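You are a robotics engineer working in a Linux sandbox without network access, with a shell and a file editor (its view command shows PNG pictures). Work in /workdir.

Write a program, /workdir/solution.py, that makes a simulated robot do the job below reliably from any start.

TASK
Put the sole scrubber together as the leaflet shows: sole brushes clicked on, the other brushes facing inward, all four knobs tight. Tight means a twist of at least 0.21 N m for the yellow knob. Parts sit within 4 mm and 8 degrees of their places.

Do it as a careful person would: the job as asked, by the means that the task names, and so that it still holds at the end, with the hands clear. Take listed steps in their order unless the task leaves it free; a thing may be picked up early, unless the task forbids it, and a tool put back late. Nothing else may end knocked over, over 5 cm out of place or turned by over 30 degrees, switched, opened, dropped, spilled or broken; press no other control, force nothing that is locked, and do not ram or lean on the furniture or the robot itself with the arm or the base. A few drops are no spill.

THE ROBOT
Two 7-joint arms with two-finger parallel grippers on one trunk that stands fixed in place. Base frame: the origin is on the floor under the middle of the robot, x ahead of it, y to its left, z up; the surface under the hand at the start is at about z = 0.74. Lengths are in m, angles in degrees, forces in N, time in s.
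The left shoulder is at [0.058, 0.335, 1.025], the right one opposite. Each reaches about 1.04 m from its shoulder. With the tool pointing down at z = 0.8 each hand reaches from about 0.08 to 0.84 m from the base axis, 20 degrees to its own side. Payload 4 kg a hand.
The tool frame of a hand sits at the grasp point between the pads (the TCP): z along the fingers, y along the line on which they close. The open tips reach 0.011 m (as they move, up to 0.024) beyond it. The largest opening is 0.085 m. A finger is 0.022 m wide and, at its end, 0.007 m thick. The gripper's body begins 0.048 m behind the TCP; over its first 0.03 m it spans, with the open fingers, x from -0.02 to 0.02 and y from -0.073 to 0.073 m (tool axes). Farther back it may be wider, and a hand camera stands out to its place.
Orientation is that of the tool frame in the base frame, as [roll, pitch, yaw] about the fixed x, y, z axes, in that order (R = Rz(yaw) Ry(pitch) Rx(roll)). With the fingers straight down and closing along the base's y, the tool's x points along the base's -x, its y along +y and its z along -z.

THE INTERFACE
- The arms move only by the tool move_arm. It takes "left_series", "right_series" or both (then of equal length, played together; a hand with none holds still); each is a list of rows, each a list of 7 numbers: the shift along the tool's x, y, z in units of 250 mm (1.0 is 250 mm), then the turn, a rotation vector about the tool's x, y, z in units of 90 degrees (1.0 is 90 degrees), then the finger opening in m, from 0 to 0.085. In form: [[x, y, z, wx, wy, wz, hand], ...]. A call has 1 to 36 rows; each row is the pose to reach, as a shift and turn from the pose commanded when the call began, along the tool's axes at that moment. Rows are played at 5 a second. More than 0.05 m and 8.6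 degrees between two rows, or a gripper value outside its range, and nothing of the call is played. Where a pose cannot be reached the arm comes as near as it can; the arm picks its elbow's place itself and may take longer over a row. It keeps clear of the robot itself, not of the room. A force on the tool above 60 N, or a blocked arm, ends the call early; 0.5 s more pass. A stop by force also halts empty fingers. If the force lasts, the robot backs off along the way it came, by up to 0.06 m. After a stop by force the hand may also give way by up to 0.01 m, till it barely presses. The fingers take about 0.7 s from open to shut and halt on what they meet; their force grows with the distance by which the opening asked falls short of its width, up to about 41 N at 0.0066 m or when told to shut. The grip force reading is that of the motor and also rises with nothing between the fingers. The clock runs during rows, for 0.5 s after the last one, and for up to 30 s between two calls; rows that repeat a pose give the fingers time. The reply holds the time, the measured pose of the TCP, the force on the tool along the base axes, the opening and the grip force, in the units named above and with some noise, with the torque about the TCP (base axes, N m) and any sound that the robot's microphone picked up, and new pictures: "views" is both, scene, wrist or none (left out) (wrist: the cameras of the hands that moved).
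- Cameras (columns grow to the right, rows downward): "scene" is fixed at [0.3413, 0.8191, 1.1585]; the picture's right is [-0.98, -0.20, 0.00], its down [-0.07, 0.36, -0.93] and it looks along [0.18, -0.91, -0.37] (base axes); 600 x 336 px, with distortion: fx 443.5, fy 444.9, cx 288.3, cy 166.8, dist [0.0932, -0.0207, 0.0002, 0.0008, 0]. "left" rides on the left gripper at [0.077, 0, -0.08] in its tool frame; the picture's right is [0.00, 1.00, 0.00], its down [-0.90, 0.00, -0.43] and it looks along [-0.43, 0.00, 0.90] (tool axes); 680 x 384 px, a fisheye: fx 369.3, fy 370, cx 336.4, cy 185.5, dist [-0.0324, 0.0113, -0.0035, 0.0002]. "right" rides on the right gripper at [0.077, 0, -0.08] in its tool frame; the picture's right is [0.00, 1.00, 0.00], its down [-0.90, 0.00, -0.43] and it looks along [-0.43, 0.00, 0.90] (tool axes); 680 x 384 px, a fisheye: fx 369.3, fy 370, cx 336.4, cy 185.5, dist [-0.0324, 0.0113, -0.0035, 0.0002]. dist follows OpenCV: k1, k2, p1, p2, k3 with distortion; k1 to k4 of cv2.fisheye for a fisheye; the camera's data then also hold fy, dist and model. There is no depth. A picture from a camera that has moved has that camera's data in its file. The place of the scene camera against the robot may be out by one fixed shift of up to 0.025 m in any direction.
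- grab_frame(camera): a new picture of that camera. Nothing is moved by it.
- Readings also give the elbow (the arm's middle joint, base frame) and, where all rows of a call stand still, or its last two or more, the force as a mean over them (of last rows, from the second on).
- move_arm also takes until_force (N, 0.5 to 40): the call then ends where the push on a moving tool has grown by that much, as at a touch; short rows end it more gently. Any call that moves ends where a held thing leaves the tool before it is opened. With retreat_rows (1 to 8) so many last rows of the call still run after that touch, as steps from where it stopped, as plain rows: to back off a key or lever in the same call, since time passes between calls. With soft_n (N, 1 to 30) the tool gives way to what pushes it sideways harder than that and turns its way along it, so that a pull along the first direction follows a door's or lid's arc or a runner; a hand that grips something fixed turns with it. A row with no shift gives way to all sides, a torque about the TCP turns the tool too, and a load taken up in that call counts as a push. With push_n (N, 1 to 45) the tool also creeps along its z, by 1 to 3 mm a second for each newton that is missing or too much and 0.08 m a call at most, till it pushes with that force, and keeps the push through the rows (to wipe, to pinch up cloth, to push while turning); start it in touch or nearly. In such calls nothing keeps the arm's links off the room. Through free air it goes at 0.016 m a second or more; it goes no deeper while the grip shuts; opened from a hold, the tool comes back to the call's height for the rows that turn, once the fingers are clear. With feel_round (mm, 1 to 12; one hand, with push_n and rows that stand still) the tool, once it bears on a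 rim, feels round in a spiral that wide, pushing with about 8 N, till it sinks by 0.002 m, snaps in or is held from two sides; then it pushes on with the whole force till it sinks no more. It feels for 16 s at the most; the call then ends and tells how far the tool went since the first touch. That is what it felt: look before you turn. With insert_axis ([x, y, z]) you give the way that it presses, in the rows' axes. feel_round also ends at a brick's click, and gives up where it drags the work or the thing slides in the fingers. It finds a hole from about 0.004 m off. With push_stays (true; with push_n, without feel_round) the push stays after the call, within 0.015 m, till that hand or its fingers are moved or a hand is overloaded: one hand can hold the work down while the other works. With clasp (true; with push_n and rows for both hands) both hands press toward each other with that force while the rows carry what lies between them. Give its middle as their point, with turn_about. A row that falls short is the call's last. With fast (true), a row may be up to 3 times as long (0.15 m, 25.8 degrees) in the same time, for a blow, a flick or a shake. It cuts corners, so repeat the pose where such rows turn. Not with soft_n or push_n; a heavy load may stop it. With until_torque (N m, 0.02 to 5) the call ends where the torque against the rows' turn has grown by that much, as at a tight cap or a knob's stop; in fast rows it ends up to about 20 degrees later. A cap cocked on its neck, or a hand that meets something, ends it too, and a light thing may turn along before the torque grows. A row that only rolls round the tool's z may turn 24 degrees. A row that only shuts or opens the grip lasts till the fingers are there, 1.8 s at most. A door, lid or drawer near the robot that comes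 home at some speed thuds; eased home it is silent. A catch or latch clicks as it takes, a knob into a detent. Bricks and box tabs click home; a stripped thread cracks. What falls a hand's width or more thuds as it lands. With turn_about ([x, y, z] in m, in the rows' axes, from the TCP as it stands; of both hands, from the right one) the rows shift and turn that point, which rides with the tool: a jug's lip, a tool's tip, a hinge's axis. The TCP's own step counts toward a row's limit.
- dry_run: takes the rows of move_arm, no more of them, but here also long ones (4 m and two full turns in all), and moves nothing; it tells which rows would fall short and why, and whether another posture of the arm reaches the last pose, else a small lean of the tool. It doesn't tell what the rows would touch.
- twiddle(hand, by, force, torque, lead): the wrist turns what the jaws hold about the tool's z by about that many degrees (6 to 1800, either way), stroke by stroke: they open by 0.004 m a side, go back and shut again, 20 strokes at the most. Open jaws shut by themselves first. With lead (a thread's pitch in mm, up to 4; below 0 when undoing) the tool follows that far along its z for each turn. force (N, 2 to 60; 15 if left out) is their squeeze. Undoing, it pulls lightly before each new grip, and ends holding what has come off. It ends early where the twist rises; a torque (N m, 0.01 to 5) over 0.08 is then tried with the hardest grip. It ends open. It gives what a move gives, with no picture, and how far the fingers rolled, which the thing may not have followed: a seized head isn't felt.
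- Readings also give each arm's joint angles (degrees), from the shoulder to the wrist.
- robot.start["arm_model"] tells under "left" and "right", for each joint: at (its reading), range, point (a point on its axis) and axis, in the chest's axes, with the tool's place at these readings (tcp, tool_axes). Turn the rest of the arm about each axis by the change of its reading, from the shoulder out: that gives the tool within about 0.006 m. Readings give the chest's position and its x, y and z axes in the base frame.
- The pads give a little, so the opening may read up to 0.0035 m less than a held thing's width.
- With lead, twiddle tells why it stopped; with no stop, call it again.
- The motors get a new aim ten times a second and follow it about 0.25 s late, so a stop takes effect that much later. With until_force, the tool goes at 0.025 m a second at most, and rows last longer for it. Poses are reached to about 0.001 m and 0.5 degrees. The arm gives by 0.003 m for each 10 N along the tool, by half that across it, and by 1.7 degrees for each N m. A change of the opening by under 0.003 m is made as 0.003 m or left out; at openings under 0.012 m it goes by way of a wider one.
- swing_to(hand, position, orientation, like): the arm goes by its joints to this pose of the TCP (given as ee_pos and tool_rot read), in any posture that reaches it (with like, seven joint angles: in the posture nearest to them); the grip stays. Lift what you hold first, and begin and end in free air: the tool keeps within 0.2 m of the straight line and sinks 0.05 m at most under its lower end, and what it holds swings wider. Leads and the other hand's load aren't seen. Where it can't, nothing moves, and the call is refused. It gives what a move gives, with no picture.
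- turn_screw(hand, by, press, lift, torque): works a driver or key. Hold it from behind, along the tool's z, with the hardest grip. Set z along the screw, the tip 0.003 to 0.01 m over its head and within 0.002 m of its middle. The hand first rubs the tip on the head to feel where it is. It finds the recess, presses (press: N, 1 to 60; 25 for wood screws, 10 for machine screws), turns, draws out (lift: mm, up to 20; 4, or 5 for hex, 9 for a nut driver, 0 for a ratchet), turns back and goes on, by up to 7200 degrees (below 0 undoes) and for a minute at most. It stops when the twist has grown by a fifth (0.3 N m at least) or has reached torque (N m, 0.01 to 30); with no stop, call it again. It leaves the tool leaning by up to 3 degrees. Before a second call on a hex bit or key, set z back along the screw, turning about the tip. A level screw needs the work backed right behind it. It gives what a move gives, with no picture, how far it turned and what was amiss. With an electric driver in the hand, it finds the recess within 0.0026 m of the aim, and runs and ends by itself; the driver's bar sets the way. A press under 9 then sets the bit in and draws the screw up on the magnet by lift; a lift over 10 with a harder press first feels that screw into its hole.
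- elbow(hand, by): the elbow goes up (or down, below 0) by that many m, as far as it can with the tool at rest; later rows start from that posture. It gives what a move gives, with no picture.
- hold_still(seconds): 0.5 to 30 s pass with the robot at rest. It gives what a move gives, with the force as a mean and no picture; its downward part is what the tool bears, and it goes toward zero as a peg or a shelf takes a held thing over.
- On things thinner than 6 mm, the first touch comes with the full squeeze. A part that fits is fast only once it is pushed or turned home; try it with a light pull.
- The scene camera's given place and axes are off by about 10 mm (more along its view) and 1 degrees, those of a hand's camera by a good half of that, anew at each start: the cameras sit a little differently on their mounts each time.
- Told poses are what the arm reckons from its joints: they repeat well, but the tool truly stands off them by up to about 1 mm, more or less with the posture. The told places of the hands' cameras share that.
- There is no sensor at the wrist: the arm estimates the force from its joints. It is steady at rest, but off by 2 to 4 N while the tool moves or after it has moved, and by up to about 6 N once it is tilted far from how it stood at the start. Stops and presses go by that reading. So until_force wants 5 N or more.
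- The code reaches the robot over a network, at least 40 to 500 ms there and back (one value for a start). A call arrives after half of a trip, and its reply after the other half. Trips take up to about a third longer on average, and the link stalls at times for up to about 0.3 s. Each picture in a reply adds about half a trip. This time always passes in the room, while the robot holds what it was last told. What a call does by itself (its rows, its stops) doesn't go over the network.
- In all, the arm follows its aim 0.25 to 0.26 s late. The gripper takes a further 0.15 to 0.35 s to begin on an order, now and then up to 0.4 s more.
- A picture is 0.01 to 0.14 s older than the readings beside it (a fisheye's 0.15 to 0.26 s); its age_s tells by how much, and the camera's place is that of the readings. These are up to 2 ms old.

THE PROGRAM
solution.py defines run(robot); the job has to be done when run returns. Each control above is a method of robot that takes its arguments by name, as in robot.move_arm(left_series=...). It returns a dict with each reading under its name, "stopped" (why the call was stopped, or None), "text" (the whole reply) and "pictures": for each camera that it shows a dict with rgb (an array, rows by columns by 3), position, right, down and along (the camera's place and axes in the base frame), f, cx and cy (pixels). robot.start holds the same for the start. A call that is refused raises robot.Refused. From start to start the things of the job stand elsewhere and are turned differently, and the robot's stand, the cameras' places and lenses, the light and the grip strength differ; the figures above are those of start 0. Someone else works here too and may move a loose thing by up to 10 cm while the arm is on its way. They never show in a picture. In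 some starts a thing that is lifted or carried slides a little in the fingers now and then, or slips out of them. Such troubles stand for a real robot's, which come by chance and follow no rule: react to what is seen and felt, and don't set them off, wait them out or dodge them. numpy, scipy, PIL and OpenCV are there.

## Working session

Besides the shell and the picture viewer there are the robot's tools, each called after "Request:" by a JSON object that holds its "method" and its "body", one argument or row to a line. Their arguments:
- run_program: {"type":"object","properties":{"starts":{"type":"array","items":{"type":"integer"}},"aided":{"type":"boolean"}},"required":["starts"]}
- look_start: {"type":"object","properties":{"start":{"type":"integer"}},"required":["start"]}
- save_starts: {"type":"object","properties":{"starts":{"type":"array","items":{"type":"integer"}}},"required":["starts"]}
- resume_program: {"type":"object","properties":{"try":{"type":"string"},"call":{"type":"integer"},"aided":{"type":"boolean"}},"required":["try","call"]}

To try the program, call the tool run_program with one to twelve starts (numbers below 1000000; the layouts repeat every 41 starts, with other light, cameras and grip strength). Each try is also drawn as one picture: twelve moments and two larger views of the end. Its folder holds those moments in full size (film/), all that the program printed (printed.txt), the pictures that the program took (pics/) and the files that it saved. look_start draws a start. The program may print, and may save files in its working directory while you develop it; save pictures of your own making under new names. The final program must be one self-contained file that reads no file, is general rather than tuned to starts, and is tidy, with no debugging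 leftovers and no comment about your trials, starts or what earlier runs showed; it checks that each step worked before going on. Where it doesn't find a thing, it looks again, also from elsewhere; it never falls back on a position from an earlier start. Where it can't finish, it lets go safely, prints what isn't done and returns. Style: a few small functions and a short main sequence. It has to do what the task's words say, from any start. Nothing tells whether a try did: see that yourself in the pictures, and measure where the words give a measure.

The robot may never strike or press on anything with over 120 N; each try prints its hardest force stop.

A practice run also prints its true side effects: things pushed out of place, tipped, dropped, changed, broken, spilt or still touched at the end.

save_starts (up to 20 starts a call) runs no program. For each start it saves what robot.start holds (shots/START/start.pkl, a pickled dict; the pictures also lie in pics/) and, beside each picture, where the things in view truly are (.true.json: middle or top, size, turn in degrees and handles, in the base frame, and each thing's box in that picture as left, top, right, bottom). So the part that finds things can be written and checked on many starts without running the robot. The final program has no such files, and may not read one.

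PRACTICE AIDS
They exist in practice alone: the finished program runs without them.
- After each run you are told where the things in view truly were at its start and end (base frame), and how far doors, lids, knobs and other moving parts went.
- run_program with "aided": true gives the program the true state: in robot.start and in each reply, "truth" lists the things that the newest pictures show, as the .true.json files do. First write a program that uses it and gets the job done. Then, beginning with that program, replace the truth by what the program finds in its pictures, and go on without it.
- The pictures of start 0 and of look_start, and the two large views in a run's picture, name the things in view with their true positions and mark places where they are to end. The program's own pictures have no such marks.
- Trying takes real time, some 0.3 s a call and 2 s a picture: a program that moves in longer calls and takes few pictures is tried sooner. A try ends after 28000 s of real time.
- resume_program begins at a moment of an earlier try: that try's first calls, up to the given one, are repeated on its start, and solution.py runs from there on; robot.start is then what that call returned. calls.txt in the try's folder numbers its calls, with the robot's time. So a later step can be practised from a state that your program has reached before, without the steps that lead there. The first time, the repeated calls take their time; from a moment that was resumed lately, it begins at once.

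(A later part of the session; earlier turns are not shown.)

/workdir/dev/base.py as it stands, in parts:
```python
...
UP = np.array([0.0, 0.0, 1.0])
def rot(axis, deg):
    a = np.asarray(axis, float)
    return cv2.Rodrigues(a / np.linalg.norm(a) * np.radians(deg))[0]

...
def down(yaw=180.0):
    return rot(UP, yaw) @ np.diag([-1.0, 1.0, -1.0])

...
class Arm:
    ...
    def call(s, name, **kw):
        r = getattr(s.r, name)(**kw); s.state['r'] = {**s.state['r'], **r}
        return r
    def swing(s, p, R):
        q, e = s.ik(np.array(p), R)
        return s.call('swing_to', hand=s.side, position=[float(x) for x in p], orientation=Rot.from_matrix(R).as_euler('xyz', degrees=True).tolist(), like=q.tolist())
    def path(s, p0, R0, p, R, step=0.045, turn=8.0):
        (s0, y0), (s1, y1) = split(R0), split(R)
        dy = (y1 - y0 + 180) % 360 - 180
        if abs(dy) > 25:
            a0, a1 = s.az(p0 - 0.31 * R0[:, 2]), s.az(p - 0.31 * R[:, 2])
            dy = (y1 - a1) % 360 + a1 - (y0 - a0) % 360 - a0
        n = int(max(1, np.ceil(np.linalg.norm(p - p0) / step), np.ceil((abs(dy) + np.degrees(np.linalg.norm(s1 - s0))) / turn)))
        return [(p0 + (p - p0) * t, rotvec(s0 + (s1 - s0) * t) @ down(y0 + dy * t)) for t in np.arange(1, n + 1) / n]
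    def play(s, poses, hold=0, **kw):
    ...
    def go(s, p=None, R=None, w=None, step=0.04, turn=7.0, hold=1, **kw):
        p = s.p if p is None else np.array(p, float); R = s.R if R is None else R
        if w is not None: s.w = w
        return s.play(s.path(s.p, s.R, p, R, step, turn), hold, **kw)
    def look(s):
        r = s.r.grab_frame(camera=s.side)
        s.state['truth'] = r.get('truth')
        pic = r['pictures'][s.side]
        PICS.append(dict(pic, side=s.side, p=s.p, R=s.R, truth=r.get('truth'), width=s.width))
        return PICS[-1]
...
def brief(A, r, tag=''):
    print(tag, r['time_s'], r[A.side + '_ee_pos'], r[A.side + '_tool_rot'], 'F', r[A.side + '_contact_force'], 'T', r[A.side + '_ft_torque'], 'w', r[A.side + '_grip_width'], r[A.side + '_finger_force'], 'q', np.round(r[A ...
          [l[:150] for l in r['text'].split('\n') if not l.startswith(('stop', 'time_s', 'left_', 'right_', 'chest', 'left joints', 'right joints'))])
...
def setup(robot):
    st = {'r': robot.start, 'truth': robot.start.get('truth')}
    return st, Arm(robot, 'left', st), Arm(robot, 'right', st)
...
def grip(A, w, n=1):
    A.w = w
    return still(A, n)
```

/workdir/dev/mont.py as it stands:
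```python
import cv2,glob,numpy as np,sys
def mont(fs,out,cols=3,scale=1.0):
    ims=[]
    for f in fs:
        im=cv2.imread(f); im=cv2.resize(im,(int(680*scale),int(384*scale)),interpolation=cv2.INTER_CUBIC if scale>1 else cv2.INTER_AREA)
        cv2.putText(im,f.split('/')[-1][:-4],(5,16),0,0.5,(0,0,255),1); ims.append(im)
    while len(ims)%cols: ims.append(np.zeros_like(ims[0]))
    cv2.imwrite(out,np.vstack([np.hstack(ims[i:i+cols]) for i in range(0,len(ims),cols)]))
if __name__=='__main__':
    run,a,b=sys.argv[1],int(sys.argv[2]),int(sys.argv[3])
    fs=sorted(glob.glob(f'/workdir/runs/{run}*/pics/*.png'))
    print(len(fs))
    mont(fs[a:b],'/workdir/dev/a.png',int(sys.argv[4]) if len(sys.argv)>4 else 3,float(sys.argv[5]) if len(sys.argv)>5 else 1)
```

Request:
{"method": "resume_program", "body": {
  "try": "009_start21",
  "call": 128,
  "aided": true
}}

```text
start 21: the program ran to its end; ended at 482 s after 12 calls; force stops 0; side effects: none; picture: runs/010_start21/film.png
truly, at the start (base frame, m): scrubber base middle [0.578, -0.07, 0.792], turned -90.0 degrees; red toe brush middle [0.504, 0.165, 0.786], turned -90.0 degrees; blue side brush middle [0.561, -0.296, 0.76], turned -155.0 degrees; blue side brush middle [0.784, -0.333, 0.76], turned 98.0 degrees; spacer sleeve middle [0.568, 0.141, 0.759], turned -27.0 degrees; spacer sleeve middle [0.411, 0.024, 0.759], turned -71.0 degrees; spacer sleeve middle [0.407, -0.259, 0.759], turned -143.0 degrees; spacer sleeve middle [0.747, -0.113, 0.759], turned -112.0 degrees; black sole brush middle [0.614, 0.073, 0.758], turned 90.0 degrees; cream sole brush middle [0.648, 0.224, 0.758], turned -88.0 degrees; black sole brush middle [0.699, 0.149, 0.758], turned -110.0 degrees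; yellow knob middle [0.384, 0.083, 0.75], turned -152.0 degrees; yellow knob middle [0.45, 0.164, 0.75], turned -46.0 degrees; yellow knob middle [0.745, -0.197, 0.75], turned -93.0 degrees; yellow knob middle [0.397, -0.189, 0.75], turned -77.0 degrees; red tape gun middle [0.547, 0.374, 0.769], turned 10.0 degrees
truly, at the end (base frame, m): scrubber base middle [0.578, -0.07, 0.792], turned -90.0 degrees; red toe brush middle [0.658, -0.069, 0.8], turned -90.0 degrees; blue side brush middle [0.566, -0.151, 0.813], turned 90.0 degrees; blue side brush middle [0.784, -0.333, 0.76], turned 98.0 degrees; spacer sleeve middle [0.568, 0.141, 0.759], turned -27.0 degrees; spacer sleeve middle [0.618, -0.164, 0.773], turned -74.0 degrees; spacer sleeve middle [0.514, -0.165, 0.773], turned -146.0 degrees; spacer sleeve middle [0.747, -0.113, 0.759], turned -112.0 degrees; black sole brush middle [0.614, 0.073, 0.758], turned 90.0 degrees; cream sole brush middle [0.566, -0.07, 0.772], turned -90.0 degrees; black sole brush middle [0.566, -0.117, 0.772], turned -90.0 degrees; yellow knob middle [0.384, 0.083, 0.75], turned -152.0 degrees; yellow knob middle [0.45, 0.164, 0.75], turned -46.0 degrees; yellow knob middle [0.745, -0.197, 0.75], turned -93.0 degrees; yellow knob middle [0.514, -0.164, 0.843], turned -110.0 degrees; red tape gun middle [0.547, 0.374, 0.769], turned 10.0 degrees
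he torque asked for ['fingers rolled: 10.0', 'strokes: 2']
{'stopped': 'the twist at the wrist rose to the torque asked for', 'time_s': 445.2, 'fingers rolled': 10.0, 'strokes': 2, 'pictures': {}}
     {'name': 'scrubber base', 'centre': [0.578, -0.07, 0.792], 'size': [0.225, 0.22, 0.104], 'yaw': -90.0, 'tilt': 0, 'foot_top_z': [0.74, 0.844]}
     {'name': 'yellow knob', 'centre': [0.514, -0.164, 0.843], 'size': [0.033, 0.029, 0.02], 'yaw': -93.0, 'tilt': 0, 'foot_top_z': [0.833, 0.853]}
twiddle 0.5 457.5 [0.5142, -0.1644, 0.8644] [-179.8, -1.0, -34.0] F [-0.1, -2.7, -0.5] T [0.48, 0.04, -0.08] w 0.0429 0.2 q [28, 34, 12, 96, -8, 50, -48] t at the wrist rose to the torque asked for ['fingers rolled: 1.0', 'strokes: 2']
{'stopped': 'the twist at the wrist rose to the torque asked for', 'time_s': 457.5, 'fingers rolled': 1.0, 'strokes': 2, 'pictures': {}}
     {'name': 'scrubber base', 'centre': [0.578, -0.07, 0.792], 'size': [0.225, 0.22, 0.104], 'yaw': -90.0, 'tilt': 0, 'foot_top_z': [0.74, 0.844]}
     {'name': 'yellow knob', 'centre': [0.514, -0.164, 0.843], 'size': [0.033, 0.029, 0.02], 'yaw': -95.0, 'tilt': 0, 'foot_top_z': [0.833, 0.853]}
twiddle 0.7 470.1 [0.5141, -0.1641, 0.8649] [-179.7, -1.0, -42.3] F [-1.1, -3.1, -0.8] T [0.48, -0.29, -0.07] w 0.0429 0.1 q [29, 34, 14, 96, -9, 50, -54] t at the wrist rose to the torque asked for ['fingers rolled: 6.0', 'strokes: 2']
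{'stopped': 'the twist at the wrist rose to the torque asked for', 'time_s': 470.1, 'fingers rolled': 6.0, 'strokes': 2, 'pictures': {}}
     {'name': 'scrubber base', 'centre': [0.578, -0.07, 0.792], 'size': [0.225, 0.22, 0.104], 'yaw': -90.0, 'tilt': 0, 'foot_top_z': [0.74, 0.844]}
     {'name': 'yellow knob', 'centre': [0.514, -0.164, 0.843], 'size': [0.033, 0.029, 0.02], 'yaw': -103.0, 'tilt': 0, 'foot_top_z': [0.833, 0.853]}
twiddle 0.9 482.0 [0.514, -0.1639, 0.865] [-179.8, -1.0, -49.0] F [0.1, -2.8, 0.4] T [0.62, 0.05, -0.03] w 0.0436 0.0 q [31, 34, 16, 95, -10, 51, -60] t at the wrist rose to the torque asked for ['fingers rolled: 1.0', 'strokes: 2']
{'stopped': 'the twist at the wrist rose to the torque asked for', 'time_s': 482.0, 'fingers rolled': 1.0, 'strokes': 2, 'pictures': {}}
     {'name': 'scrubber base', 'centre': [0.578, -0.07, 0.792], 'size': [0.225, 0.22, 0.104], 'yaw': -90.0, 'tilt': 0, 'foot_top_z': [0.74, 0.844]}
     {'name': 'yellow knob', 'centre': [0.514, -0.164, 0.843], 'size': [0.033, 0.029, 0.02], 'yaw': -110.0, 'tilt': 0, 'foot_top_z': [0.833, 0.853]}
```

```bash
cd /workdir; cat runs/010_start21/printed.txt | head -12 | cut -c1-500
```

```text
twiddle 0.25 421.0 [0.5143, -0.1643, 0.8639] [179.9, -1.1, -18.4] F [0.8, -1.4, -1.3] T [0.25, 0.15, 0.12] w 0.0429 0.1 q [25, 34, 8, 96, -4, 50, -35] t at the wrist rose to the torque asked for ['fingers rolled: 370.0', 'strokes: 5']
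{'stopped': 'the twist at the wrist rose to the torque asked for', 'time_s': 421.0, 'fingers rolled': 370.0, 'strokes': 5, 'pictures': {}}
     {'name': 'scrubber base', 'centre': [0.578, -0.07, 0.792], 'size': [0.225, 0.22, 0.104], 'yaw': -90.0, 'tilt': 0, 'foot_top_z': [0.74, 0.844]}
     {'name': 'yellow knob', 'centre': [0.514, -0.164, 0.843], 'size': [0.033, 0.029, 0.02], 'yaw': -79.0, 'tilt': 0, 'foot_top_z': [0.833, 0.853]}
twiddle 0.3 432.9 [0.5142, -0.1643, 0.864] [-180.0, -1.0, -19.8] F [-0.3, -3.1, -0.9] T [0.4, 0.22, -0.05] w 0.0436 0.1 q [25, 34, 8, 96, -5, 50, -36] t at the wrist rose to the torque asked for ['fingers rolled: 0.0', 'strokes: 2']
{'stopped': 'the twist at the wrist rose to the torque asked for', 'time_s': 432.9, 'fingers rolled': 0.0, 'strokes': 2, 'pictures': {}}
     {'name': 'scrubber base', 'centre': [0.578, -0.07, 0.792], 'size': [0.225, 0.22, 0.104], 'yaw': -90.0, 'tilt': 0, 'foot_top_z': [0.74, 0.844]}
     {'name': 'yellow knob', 'centre': [0.514, -0.164, 0.843], 'size': [0.033, 0.029, 0.02], 'yaw': -80.0, 'tilt': 0, 'foot_top_z': [0.833, 0.853]}
twiddle 0.4 445.2 [0.5142, -0.1643, 0.8643] [-179.9, -1.0, -32.4] F [-0.9, -2.9, -0.9] T [0.44, -0.13, -0.08] w 0.0429 0.0 q [28, 34, 11, 95, -7, 50, -46] t at the wrist rose to the torque asked for ['fingers rolled: 10.0', 'strokes: 2']
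{'stopped': 'the twist at the wrist rose to the torque asked for', 'time_s': 445.2, 'fingers rolled': 10.0, 'strokes': 2, 'pictures': {}}
     {'name': 'scrubber base', 'centre': [0.578, -0.07, 0.792], 'size': [0.225, 0.22, 0.104], 'yaw': -90.0, 'tilt': 0, 'foot_top_z': [0.74, 0.844]}
     {'name': 'yellow knob', 'centre': [0.514, -0.164, 0.843], 'size': [0.033, 0.029, 0.02], 'yaw': -93.0, 'tilt': 0, 'foot_top_z': [0.833, 0.853]}
```

```bash
cd /workdir
ls runs; tail -3 runs/006_start0/calls.txt; python3 - <<'EOF'
import sys; sys.path.insert(0,'dev')
from cam import *
import pickle
P=pickle.load(open('runs/006_start0/pics.pkl','rb'))
ims=[cv2.resize(P[11]['rgb'][100:260,220:520,::-1],None,fx=3,fy=3,interpolation=cv2.INTER_CUBIC),cv2.resize(P[12]['rgb'][100:260,220:520,::-1],None,fx=3,fy=3,interpolation=cv2.INTER_CUBIC)]
cv2.imwrite('dev/a.png',np.hstack(ims))
EOF
```

```text
002_start1
004_start0
005_start0
006_start0
007_start21
008_start21
009_start21
010_start21
43 85.5 s move_arm
44 85.5 s grab_frame
45 87.1 s hold_still
```

View /workdir/dev/a.png

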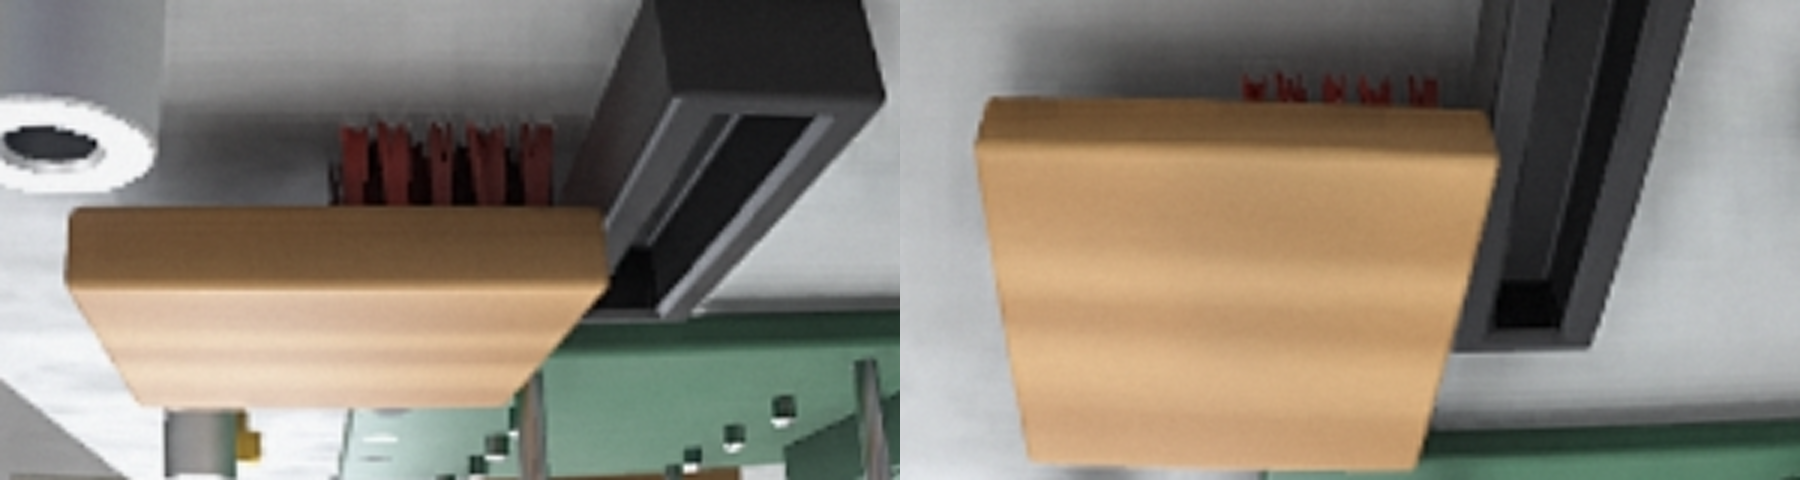

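```bash
cd /workdir && cat dev/base.py > solution.py; cat >> solution.py <<'EOF'

def toe(A):
    A.look()
    t = [t for t in A.state['truth'] if 'toe' in t['name']][0]
    print('   toe', t['centre'], t['yaw'], t['tilt'], t['foot_top_z'])
    a = np.radians(t['yaw'] - 90)
    return np.array(t['centre']), np.array([np.cos(a), np.sin(a), 0])
def straddle(A, c, d, depth, th0, creep):
    # d: from the first finger toward the second
    yaw = np.degrees(np.arctan2(d[1], d[0])) - 90
    if not 90 < yaw % 360 < 280: yaw += 180
    R0 = down(yaw); side = np.cross(d, UP)
    def pose(s, th, z):
        Q = rot(side, th); edge = c - d * (0.0425 - s); edge[2] = z
        return edge + Q @ (d * 0.0427 + UP * 0.0105), Q @ R0
    z = 0.772 - depth
    A.go(*pose(-0.005, th0, 0.81), 0.085); A.go(*pose(-0.005, th0, z), step=0.01)
    A.go(*pose(0.003, th0, z), step=0.002)
    n = 20
    r = A.play([pose(0.003 + creep * k / n, th0 * (1 - k / n), z) for k in range(1, n + 1)], hold=1, until_force=15)
    brief(A, r, 'rolled'); toe(A)
    brief(A, A.go([A.p[0], A.p[1], 0.771], step=0.002, until_force=15), 'deeper')
    brief(A, grip(A, 0.06), 'grip')
    p = A.p
    A.go(p + [0, 0, 0.04]); toe(A); A.go(p + [0, 0, 0.0005], step=0.01); grip(A, 0.085)
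    A.go(p + [0, 0, 0.08], step=0.01)
def run(robot):
    st, L, R = setup(robot)
    R.swing([0.35, -0.45, 1.05], down(180)); L.swing([0.42, 0.19, 0.95], down(180))
    c, h = toe(L); straddle(L, c, h, 0.006, 12, 0.004)
    c, h = toe(L); straddle(L, c, -h, 0.006, 12, 0.004)
    c, h = toe(L); straddle(L, c, h, 0.004, 8, 0.003)
    c, h = toe(L); straddle(L, c, -h, 0.004, 8, 0.003)
    c, h = toe(L)
    p = c - h * 0.025
    L.go([p[0], p[1], 0.82], w=0.0); L.go([p[0], p[1], 0.80])
    brief(L, L.go([p[0], p[1], 0.781], step=0.003, until_force=6), 'tip'); toe(L)
    L.go([p[0], p[1], 0.87], step=0.005); L.call('hold_still', seconds=2); toe(L)
EOF
```

```text
(no output)
```

Request:
{"method": "run_program", "body": {
  "starts": [29],
  "aided": true
}}

```text
start 29: the program ran to its end; ended at 121 s after 65 calls; force stops 0; side effects: none; picture: runs/011_start29/film.png
truly, at the start (base frame, m): scrubber base middle [0.669, -0.034, 0.792], turned -88.0 degrees; red toe brush middle [0.42, 0.191, 0.756], turned -85.0 degrees; blue side brush middle [0.636, -0.203, 0.76], turned -93.0 degrees; blue side brush middle [0.519, -0.346, 0.76], turned -45.0 degrees; spacer sleeve middle [0.46, 0.295, 0.759], turned 5.0 degrees; spacer sleeve middle [0.466, -0.108, 0.759], turned -76.0 degrees; spacer sleeve middle [0.521, -0.225, 0.759], turned -175.0 degrees; spacer sleeve middle [0.636, -0.32, 0.759], turned -175.0 degrees; black sole brush middle [0.74, 0.128, 0.758], turned -99.0 degrees; cream sole brush middle [0.685, 0.282, 0.758], turned -80.0 degrees; black sole brush middle [0.709, 0.198, 0.758], turned -101.0 degrees; yellow knob middle [0.507, 0.242, 0.75], turned 140.0 degrees; yellow knob middle [0.51, 0.038, 0.75], turned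 94.0 degrees; yellow knob middle [0.793, -0.21, 0.75], turned 90.0 degrees; yellow knob middle [0.473, -0.185, 0.75], turned 177.0 degrees
truly, at the end (base frame, m): scrubber base middle [0.669, -0.034, 0.792], turned -88.0 degrees; red toe brush middle [0.419, 0.19, 0.755], turned -85.0 degrees; blue side brush middle [0.636, -0.203, 0.76], turned -93.0 degrees; blue side brush middle [0.519, -0.346, 0.76], turned -45.0 degrees; spacer sleeve middle [0.46, 0.295, 0.759], turned 5.0 degrees; spacer sleeve middle [0.466, -0.108, 0.759], turned -76.0 degrees; spacer sleeve middle [0.521, -0.225, 0.759], turned -175.0 degrees; spacer sleeve middle [0.636, -0.32, 0.759], turned -175.0 degrees; black sole brush middle [0.74, 0.128, 0.758], turned -99.0 degrees; cream sole brush middle [0.685, 0.282, 0.758], turned -80.0 degrees; black sole brush middle [0.709, 0.198, 0.758], turned -101.0 degrees; yellow knob middle [0.507, 0.242, 0.75], turned 140.0 degrees; yellow knob middle [0.51, 0.038, 0.75], turned 94.0 degrees; yellow knob middle [0.793, -0.21, 0.75], turned 90.0 degrees; yellow knob middle [0.473, -0.185, 0.75], turned 177.0 degrees; red tape gun middle [0.597, 0.424, 0.769], turned 10.0 degrees
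4, 0.7706] [179.8, 0.1, -84.8] F [0.9, -0.4, 0.7] T [0.11, 0.08, 0.13] w 0.0853 0.1 q [13, 37, -12, 118, 16, 26, 48]  []
grip 30.1 [0.4131, 0.1903, 0.771] [179.8, 0.1, -84.8] F [0.9, 0.0, 0.7] T [0.05, 0.08, 0.14] w 0.0848 28.6 q [13, 37, -12, 118, 16, 26, 48]  []
   toe [0.413, 0.19, 0.796] -85.0 90 [0.78, 0.812]
   toe [0.413, 0.19, 0.756] -85.0 90 [0.74, 0.772]
rolled 51.8 [0.4202, 0.1901, 0.7764] [179.7, 0.1, 95.1] F [-0.9, -0.3, 0.7] T [0.06, -0.17, 0.09] w 0.0853 0.0 q [40, 37, 27, 119, -32, 31, -85]  []
   toe [0.421, 0.191, 0.756] -85.0 90 [0.74, 0.772]
deeper 53.3 [0.4199, 0.1904, 0.7713] [179.7, 0.1, 95.1] F [-1.7, -0.4, 0.3] T [0.09, -0.31, 0.15] w 0.0853 0.0 q [40, 38, 26, 119, -33, 30, -84]  []
grip 54.4 [0.4199, 0.1903, 0.7717] [179.7, 0.1, 95.1] F [-1.7, 0.0, 1.5] T [0.04, -0.23, 0.15] w 0.0848 28.9 q [40, 38, 26, 119, -33, 30, -84]  []
   toe [0.421, 0.191, 0.795] -85.0 90 [0.779, 0.811]
   toe [0.42, 0.191, 0.756] -85.0 90 [0.74, 0.772]
rolled 75.8 [0.4143, 0.1905, 0.7781] [-179.8, -0.2, -85.0] F [0.4, -0.8, 0.2] T [0.25, 0.02, 0.25] w 0.0853 0.0 q [12, 36, -12, 119, 16, 27, 48]  []
   toe [0.415, 0.191, 0.756] -85.0 90 [0.74, 0.772]
deeper 77.4 [0.4139, 0.1899, 0.7717] [-179.9, -0.2, -85.0] F [0.2, -0.4, -0.1] T [0.11, 0.09, 0.23] w 0.0853 0.0 q [13, 37, -12, 119, 16, 26, 48]  []
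grip 78.6 [0.4139, 0.1899, 0.7719] [-179.9, -0.2, -85.0] F [0.3, -0.3, 0.3] T [0.11, 0.13, 0.22] w 0.0848 28.7 q [13, 37, -12, 119, 16, 26, 48]  []
   toe [0.414, 0.191, 0.796] -85.0 90 [0.78, 0.812]
   toe [0.414, 0.19, 0.756] -85.0 90 [0.74, 0.772]
rolled 100.2 [0.4202, 0.1915, 0.7783] [180.0, 0.0, 94.9] F [-1.2, -1.0, -0.5] T [0.35, -0.18, 0.03] w 0.0853 0.0 q [41, 38, 28, 118, -33, 32, -84]  []
   toe [0.421, 0.19, 0.756] -85.0 90 [0.74, 0.772]
deeper 101.8 [0.4205, 0.1909, 0.7718] [180.0, 0.0, 94.9] F [0.2, -0.4, -0.1] T [0.36, 0.03, 0.07] w 0.0853 0.0 q [40, 38, 28, 119, -34, 31, -83]  []
grip 103.0 [0.4205, 0.191, 0.7721] [180.0, 0.0, 94.9] F [0.2, -0.2, 0.5] T [0.35, 0.03, 0.07] w 0.0848 28.7 q [40, 38, 28, 119, -34, 31, -83]  []
   toe [0.422, 0.19, 0.796] -85.0 90 [0.78, 0.812]
   toe [0.42, 0.189, 0.756] -85.0 90 [0.74, 0.772]
tip 114.2 [0.4453, 0.1906, 0.7862] [-179.8, 0.0, 94.9] F [0.2, 1.3, 0.9] T [-0.21, -0.13, 0.35] w 0.0 23.6 q [40, 38, 30, 114, -32, 36, -85] in row 8 (left hand): the force on the tool changed by as much as was asked; the c []
   toe [0.419, 0.19, 0.754] -85.0 67 [0.723, 0.786]
   toe [0.419, 0.19, 0.755] -85.0 67 [0.723, 0.786]
```

```bash
cd /workdir; cat runs/011_start29/printed.txt | cut -c1-260 | head -20;  python3 dev/mont.py 011 3 18 4 0.7
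```

```text
   toe [0.42, 0.191, 0.756] -85.0 90 [0.74, 0.772]
rolled 27.5 [0.4125, 0.1905, 0.7767] [179.8, 0.1, -84.8] F [0.3, -0.5, 0.6] T [0.12, -0.08, -0.05] w 0.0853 0.1 q [13, 36, -12, 118, 16, 27, 48]  []
   toe [0.413, 0.19, 0.756] -85.0 90 [0.74, 0.772]
deeper 28.9 [0.4131, 0.1904, 0.7706] [179.8, 0.1, -84.8] F [0.9, -0.4, 0.7] T [0.11, 0.08, 0.13] w 0.0853 0.1 q [13, 37, -12, 118, 16, 26, 48]  []
grip 30.1 [0.4131, 0.1903, 0.771] [179.8, 0.1, -84.8] F [0.9, 0.0, 0.7] T [0.05, 0.08, 0.14] w 0.0848 28.6 q [13, 37, -12, 118, 16, 26, 48]  []
   toe [0.413, 0.19, 0.796] -85.0 90 [0.78, 0.812]
   toe [0.413, 0.19, 0.756] -85.0 90 [0.74, 0.772]
rolled 51.8 [0.4202, 0.1901, 0.7764] [179.7, 0.1, 95.1] F [-0.9, -0.3, 0.7] T [0.06, -0.17, 0.09] w 0.0853 0.0 q [40, 37, 27, 119, -32, 31, -85]  []
   toe [0.421, 0.191, 0.756] -85.0 90 [0.74, 0.772]
deeper 53.3 [0.4199, 0.1904, 0.7713] [179.7, 0.1, 95.1] F [-1.7, -0.4, 0.3] T [0.09, -0.31, 0.15] w 0.0853 0.0 q [40, 38, 26, 119, -33, 30, -84]  []
grip 54.4 [0.4199, 0.1903, 0.7717] [179.7, 0.1, 95.1] F [-1.7, 0.0, 1.5] T [0.04, -0.23, 0.15] w 0.0848 28.9 q [40, 38, 26, 119, -33, 30, -84]  []
   toe [0.421, 0.191, 0.795] -85.0 90 [0.779, 0.811]
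   toe [0.42, 0.191, 0.756] -85.0 90 [0.74, 0.772]
rolled 75.8 [0.4143, 0.1905, 0.7781] [-179.8, -0.2, -85.0] F [0.4, -0.8, 0.2] T [0.25, 0.02, 0.25] w 0.0853 0.0 q [12, 36, -12, 119, 16, 27, 48]  []
   toe [0.415, 0.191, 0.756] -85.0 90 [0.74, 0.772]
deeper 77.4 [0.4139, 0.1899, 0.7717] [-179.9, -0.2, -85.0] F [0.2, -0.4, -0.1] T [0.11, 0.09, 0.23] w 0.0853 0.0 q [13, 37, -12, 119, 16, 26, 48]  []
grip 78.6 [0.4139, 0.1899, 0.7719] [-179.9, -0.2, -85.0] F [0.3, -0.3, 0.3] T [0.11, 0.13, 0.22] w 0.0848 28.7 q [13, 37, -12, 119, 16, 26, 48]  []
   toe [0.414, 0.191, 0.796] -85.0 90 [0.78, 0.812]
   toe [0.414, 0.19, 0.756] -85.0 90 [0.74, 0.772]
rolled 100.2 [0.4202, 0.1915, 0.7783] [180.0, 0.0, 94.9] F [-1.2, -1.0, -0.5] T [0.35, -0.18, 0.03] w 0.0853 0.0 q [41, 38, 28, 118, -33, 32, -84]  []
18
```

```bash
cd /workdir && ls && cat dev/base.py && ls runs shots | head -80
```

```text
dev
pics
runs
shots
solution.py
start0
import numpy as np, cv2, pickle
from scipy.spatial.transform import Rotation as Rot
from scipy.optimize import least_squares

UP = np.array([0.0, 0.0, 1.0])

def rot(axis, deg):
    a = np.asarray(axis, float)
    return cv2.Rodrigues(a / np.linalg.norm(a) * np.radians(deg))[0]

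def rotvec(v):
    return cv2.Rodrigues(np.asarray(v, float))[0]

def down(yaw=180.0):
    return rot(UP, yaw) @ np.diag([-1.0, 1.0, -1.0])

def split(R):
    axis = np.cross(-UP, R[:, 2]); s = np.linalg.norm(axis)
    swing = axis / max(s, 1e-9) * np.arctan2(s, -R[2, 2])
    T = rotvec(-swing) @ R
    return swing, np.degrees(np.arctan2(-T[1, 0], -T[0, 0]))

class Kin:
    def __init__(s, model, chest):
        s.at = np.array(model['at']); s.lim = np.array(model['range'])
        s.pt = np.array(model['point']) + chest
        s.ax = np.array(model['axis']); s.ax /= np.linalg.norm(s.ax, axis=1)[:, None]
        s.tcp = np.array(model['tcp']) + chest; s.axes = np.array(model['tool_axes']).T
    def fk(s, q):
        R, t = np.eye(3), np.zeros(3); P = []; A = []
        for a, p, d in zip(s.ax, s.pt, np.radians(q - s.at)):
            P.append(R @ p + t); A.append(R @ a)
            Q = rotvec(a * d); t = R @ (p - Q @ p) + t; R = R @ Q
        return R @ s.tcp + t, R @ s.axes, np.array(P), np.array(A)
    def ik(s, p, R, q0):
        q = np.array(q0, float)
        for _ in range(40):
            tp, tR, P, A = s.fk(q)
            e = np.r_[p - tp, 0.3 * cv2.Rodrigues(R @ tR.T)[0].ravel()]
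            if np.linalg.norm(e) < 3e-4: break
            J = np.r_[np.cross(A, tp - P).T, 0.3 * A.T]; J[:, 2] = 0
            dq = np.degrees(J.T @ np.linalg.solve(J @ J.T + 1e-4 * np.eye(6), e))
            q += dq * min(1, 25 / np.abs(dq).max())
            q[3] = max(q[3], 3)
        q = (q + 180) % 360 - 180
        return q, np.linalg.norm(e)

class Arm:
    def __init__(s, robot, side, state):
        s.r, s.side, s.state = robot, side, state
        s.kin = Kin(MODEL[side], np.array([0, 0, 1.025]))
        s.w = min(0.085, state['r'][side + '_grip_width'])
        s.shoulder = np.array([0.06, 0.335 if side == 'left' else -0.335, 1.025])
    p = property(lambda s: np.array(s.state['r'][s.side + '_ee_pos'], float))
    R = property(lambda s: Rot.from_euler('xyz', s.state['r'][s.side + '_tool_rot'], degrees=True).as_matrix())
    q = property(lambda s: np.array(s.state['r'][s.side + '_joint angles'], float))
    F = property(lambda s: np.array(s.state['r'][s.side + '_contact_force'], float))
    width = property(lambda s: s.state['r'][s.side + '_grip_width'])
    def az(s, p):
        d = p - s.shoulder
        return np.degrees(np.arctan2(d[1], d[0]))
    def ik(s, p, R):
        az = s.az(p - 0.31 * R[:, 2]); sg = 1 if s.side == 'right' else -1
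        return s.kin.ik(np.array(p, float), R, [sg * az, 30, 0, 80, 0, 70, 0])
    def call(s, name, **kw):
        r = getattr(s.r, name)(**kw); s.state['r'] = {**s.state['r'], **r}
        return r
    def swing(s, p, R):
        q, e = s.ik(np.array(p), R)
        return s.call('swing_to', hand=s.side, position=[float(x) for x in p], orientation=Rot.from_matrix(R).as_euler('xyz', degrees=True).tolist(), like=q.tolist())
    def path(s, p0, R0, p, R, step=0.045, turn=8.0):
        (s0, y0), (s1, y1) = split(R0), split(R)
        dy = (y1 - y0 + 180) % 360 - 180
        if abs(dy) > 25:
            a0, a1 = s.az(p0 - 0.31 * R0[:, 2]), s.az(p - 0.31 * R[:, 2])
            dy = (y1 - a1) % 360 + a1 - (y0 - a0) % 360 - a0
        n = int(max(1, np.ceil(np.linalg.norm(p - p0) / step), np.ceil((abs(dy) + np.degrees(np.linalg.norm(s1 - s0))) / turn)))
        return [(p0 + (p - p0) * t, rotvec(s0 + (s1 - s0) * t) @ down(y0 + dy * t)) for t in np.arange(1, n + 1) / n]
    def play(s, poses, hold=0, **kw):
        poses = [tuple(x) + ((s.w,) if len(x) == 2 else ()) for x in poses]
        poses += [poses[-1]] * hold
        while poses:
            p0, R0 = s.p, s.R
            rows = []; prev = np.zeros(3)
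            for p, R, w in poses[:20] if len(poses) > 36 else poses:
                rv = Rot.from_matrix(R0.T @ R).as_rotvec(degrees=True)
                if np.linalg.norm(rv) > 165 and rows: break
                rows.append([*map(float, R0.T @ (p - p0) / 0.25), *map(float, rv / 90), float(w)])
            poses = poses[len(rows):]
            r = s.call('move_arm', **{s.side + '_series': rows}, **kw); s.w = rows[-1][6]
            if r['stopped']: break
        return r
    def go(s, p=None, R=None, w=None, step=0.04, turn=7.0, hold=1, **kw):
        p = s.p if p is None else np.array(p, float); R = s.R if R is None else R
        if w is not None: s.w = w
        return s.play(s.path(s.p, s.R, p, R, step, turn), hold, **kw)
    def look(s):
        r = s.r.grab_frame(camera=s.side)
        s.state['truth'] = r.get('truth')
        pic = r['pictures'][s.side]
        PICS.append(dict(pic, side=s.side, p=s.p, R=s.R, truth=r.get('truth'), width=s.width))
        return PICS[-1]
PICS = []
CAM = np.array([0.077, 0, -0.08]); ALONG = np.array([-0.43, 0, 0.903])
def brief(A, r, tag=''):
    print(tag, r['time_s'], r[A.side + '_ee_pos'], r[A.side + '_tool_rot'], 'F', r[A.side + '_contact_force'], 'T', r[A.side + '_ft_torque'], 'w', r[A.side + '_grip_width'], r[A.side + '_finger_force'], 'q', np.round(r[A.side + '_joint angles']).astype(int).tolist(), (r['stopped'] or '')[8:90],
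          [l[:150] for l in r['text'].split('\n') if not l.startswith(('stop', 'time_s', 'left_', 'right_', 'chest', 'left joints', 'right joints'))])
MODEL = {'left': {'at': [-24.38, 38.35, -73.44, 80.54, 36.54, 87.46, 133.19], 'range': [[-175.0, 175.0], [-126.0, 126.0], [-175.0, 175.0], [2.0, 145.0], [-175.0, 175.0], [-117.0, 117.0], [-175.0, 175.0]], 'point': [[0.06, 0.33, -0.1284], [0.0578, 0.3349, 0.0], [0.1741, 0.3946, 0.165], [0.2893, 0.4449, 0.3337], [0.4283, 0.2895, 0.328], [0.5006, 0.2122, 0.3232], [0.5003, 0.2123, 0.1558]], 'axis': [[0.0, 0.0, -1.0], [-0.4128, 0.9108, 0.0], [0.5652, 0.2562, 0.7842], [0.567, 0.5699, -0.5948], [0.684, -0.7281, -0.0456], [0.7288, 0.6847, 0.0], [-0.0009, 0.001, -1.0]], 'slides': [False, False, False, False, False, False, False], 'tcp': [0.5002, 0.2124, 0.0137], 'tool_axes': [[-1.0, -0.0004, 0.0009], [-0.0004, 1.0, 0.001], [-0.0009, 0.001, -1.0]]}, 'right': {'at': [11.49, 18.51, -25.04, 70.98, 7.77, 92.1, 144.84], 'range': [[-175.0, 175.0], [-126.0, 126.0], [-175.0, 175.0], [2.0, 145.0], [-175.0, 175.0], [-117.0, 117.0], [-175.0, 175.0]], 'point': [[0.06, -0.33, -0.1284], [0.0611, -0.3353, 0.0], [0.1278, -0.3282, 0.1995], [0.1896, -0.3098, 0.3998], [0.3564, -0.1849, 0.4084], [0.4429, -0.1239, 0.4124], [0.4429, -0.1238, 0.2449]], 'axis': [[0.0, 0.0, 1.0], [-0.1992, 0.98, 0.0], [-0.3112, -0.0632, -0.9483], [-0.5737, 0.808, 0.1344], [-0.8177, -0.5745, -0.0371], [-0.5748, 0.8183, -0.0007], [-0.0008, 0.0002, 1.0]], 'slides': [False, False, False, False, False, False, False], 'tcp': [0.4431, -0.1238, 0.1029], 'tool_axes': [[-1.0, 0.0013, -0.0008], [0.0013, 1.0, -0.0002], [0.0008, -0.0002, -1.0]]}}

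def reach(w):
    return 0.024 - 0.057 * (1 - np.sqrt(1 - ((w / 2 - 0.0055) / 0.057) ** 2))
def truth(st, name, near):
    T = [t for t in st['truth'] if t['name'] == name]
    return min(T, key=lambda t: np.linalg.norm(np.array(t['centre'][:2]) - near[:2]))
def tell(A, *names):
    A.look()
    for t in A.state['truth']:
        if any(n in t['name'] for n in names): print('   truth', t['name'], t['centre'], t['yaw'], t.get('tilt'), t['foot_top_z'])
def setup(robot):
    st = {'r': robot.start, 'truth': robot.start.get('truth')}
    return st, Arm(robot, 'left', st), Arm(robot, 'right', st)
def still(A, n=3, **kw):
    r = A.call('move_arm', **{A.side + '_series': [[0, 0, 0, 0, 0, 0, A.w]] * n}, **kw)
    return r
def grip(A, w, n=1):
    A.w = w
    return still(A, n)
runs:
002_start1
004_start0
005_start0
006_start0
007_start21
008_start21
009_start21
010_start21
011_start29

shots:
0
1
10
11
12
13
14
15
16
17
18
19
2
20
21
22
23
24
25
26
27
28
29
3
4
5
6
7
8
9
```

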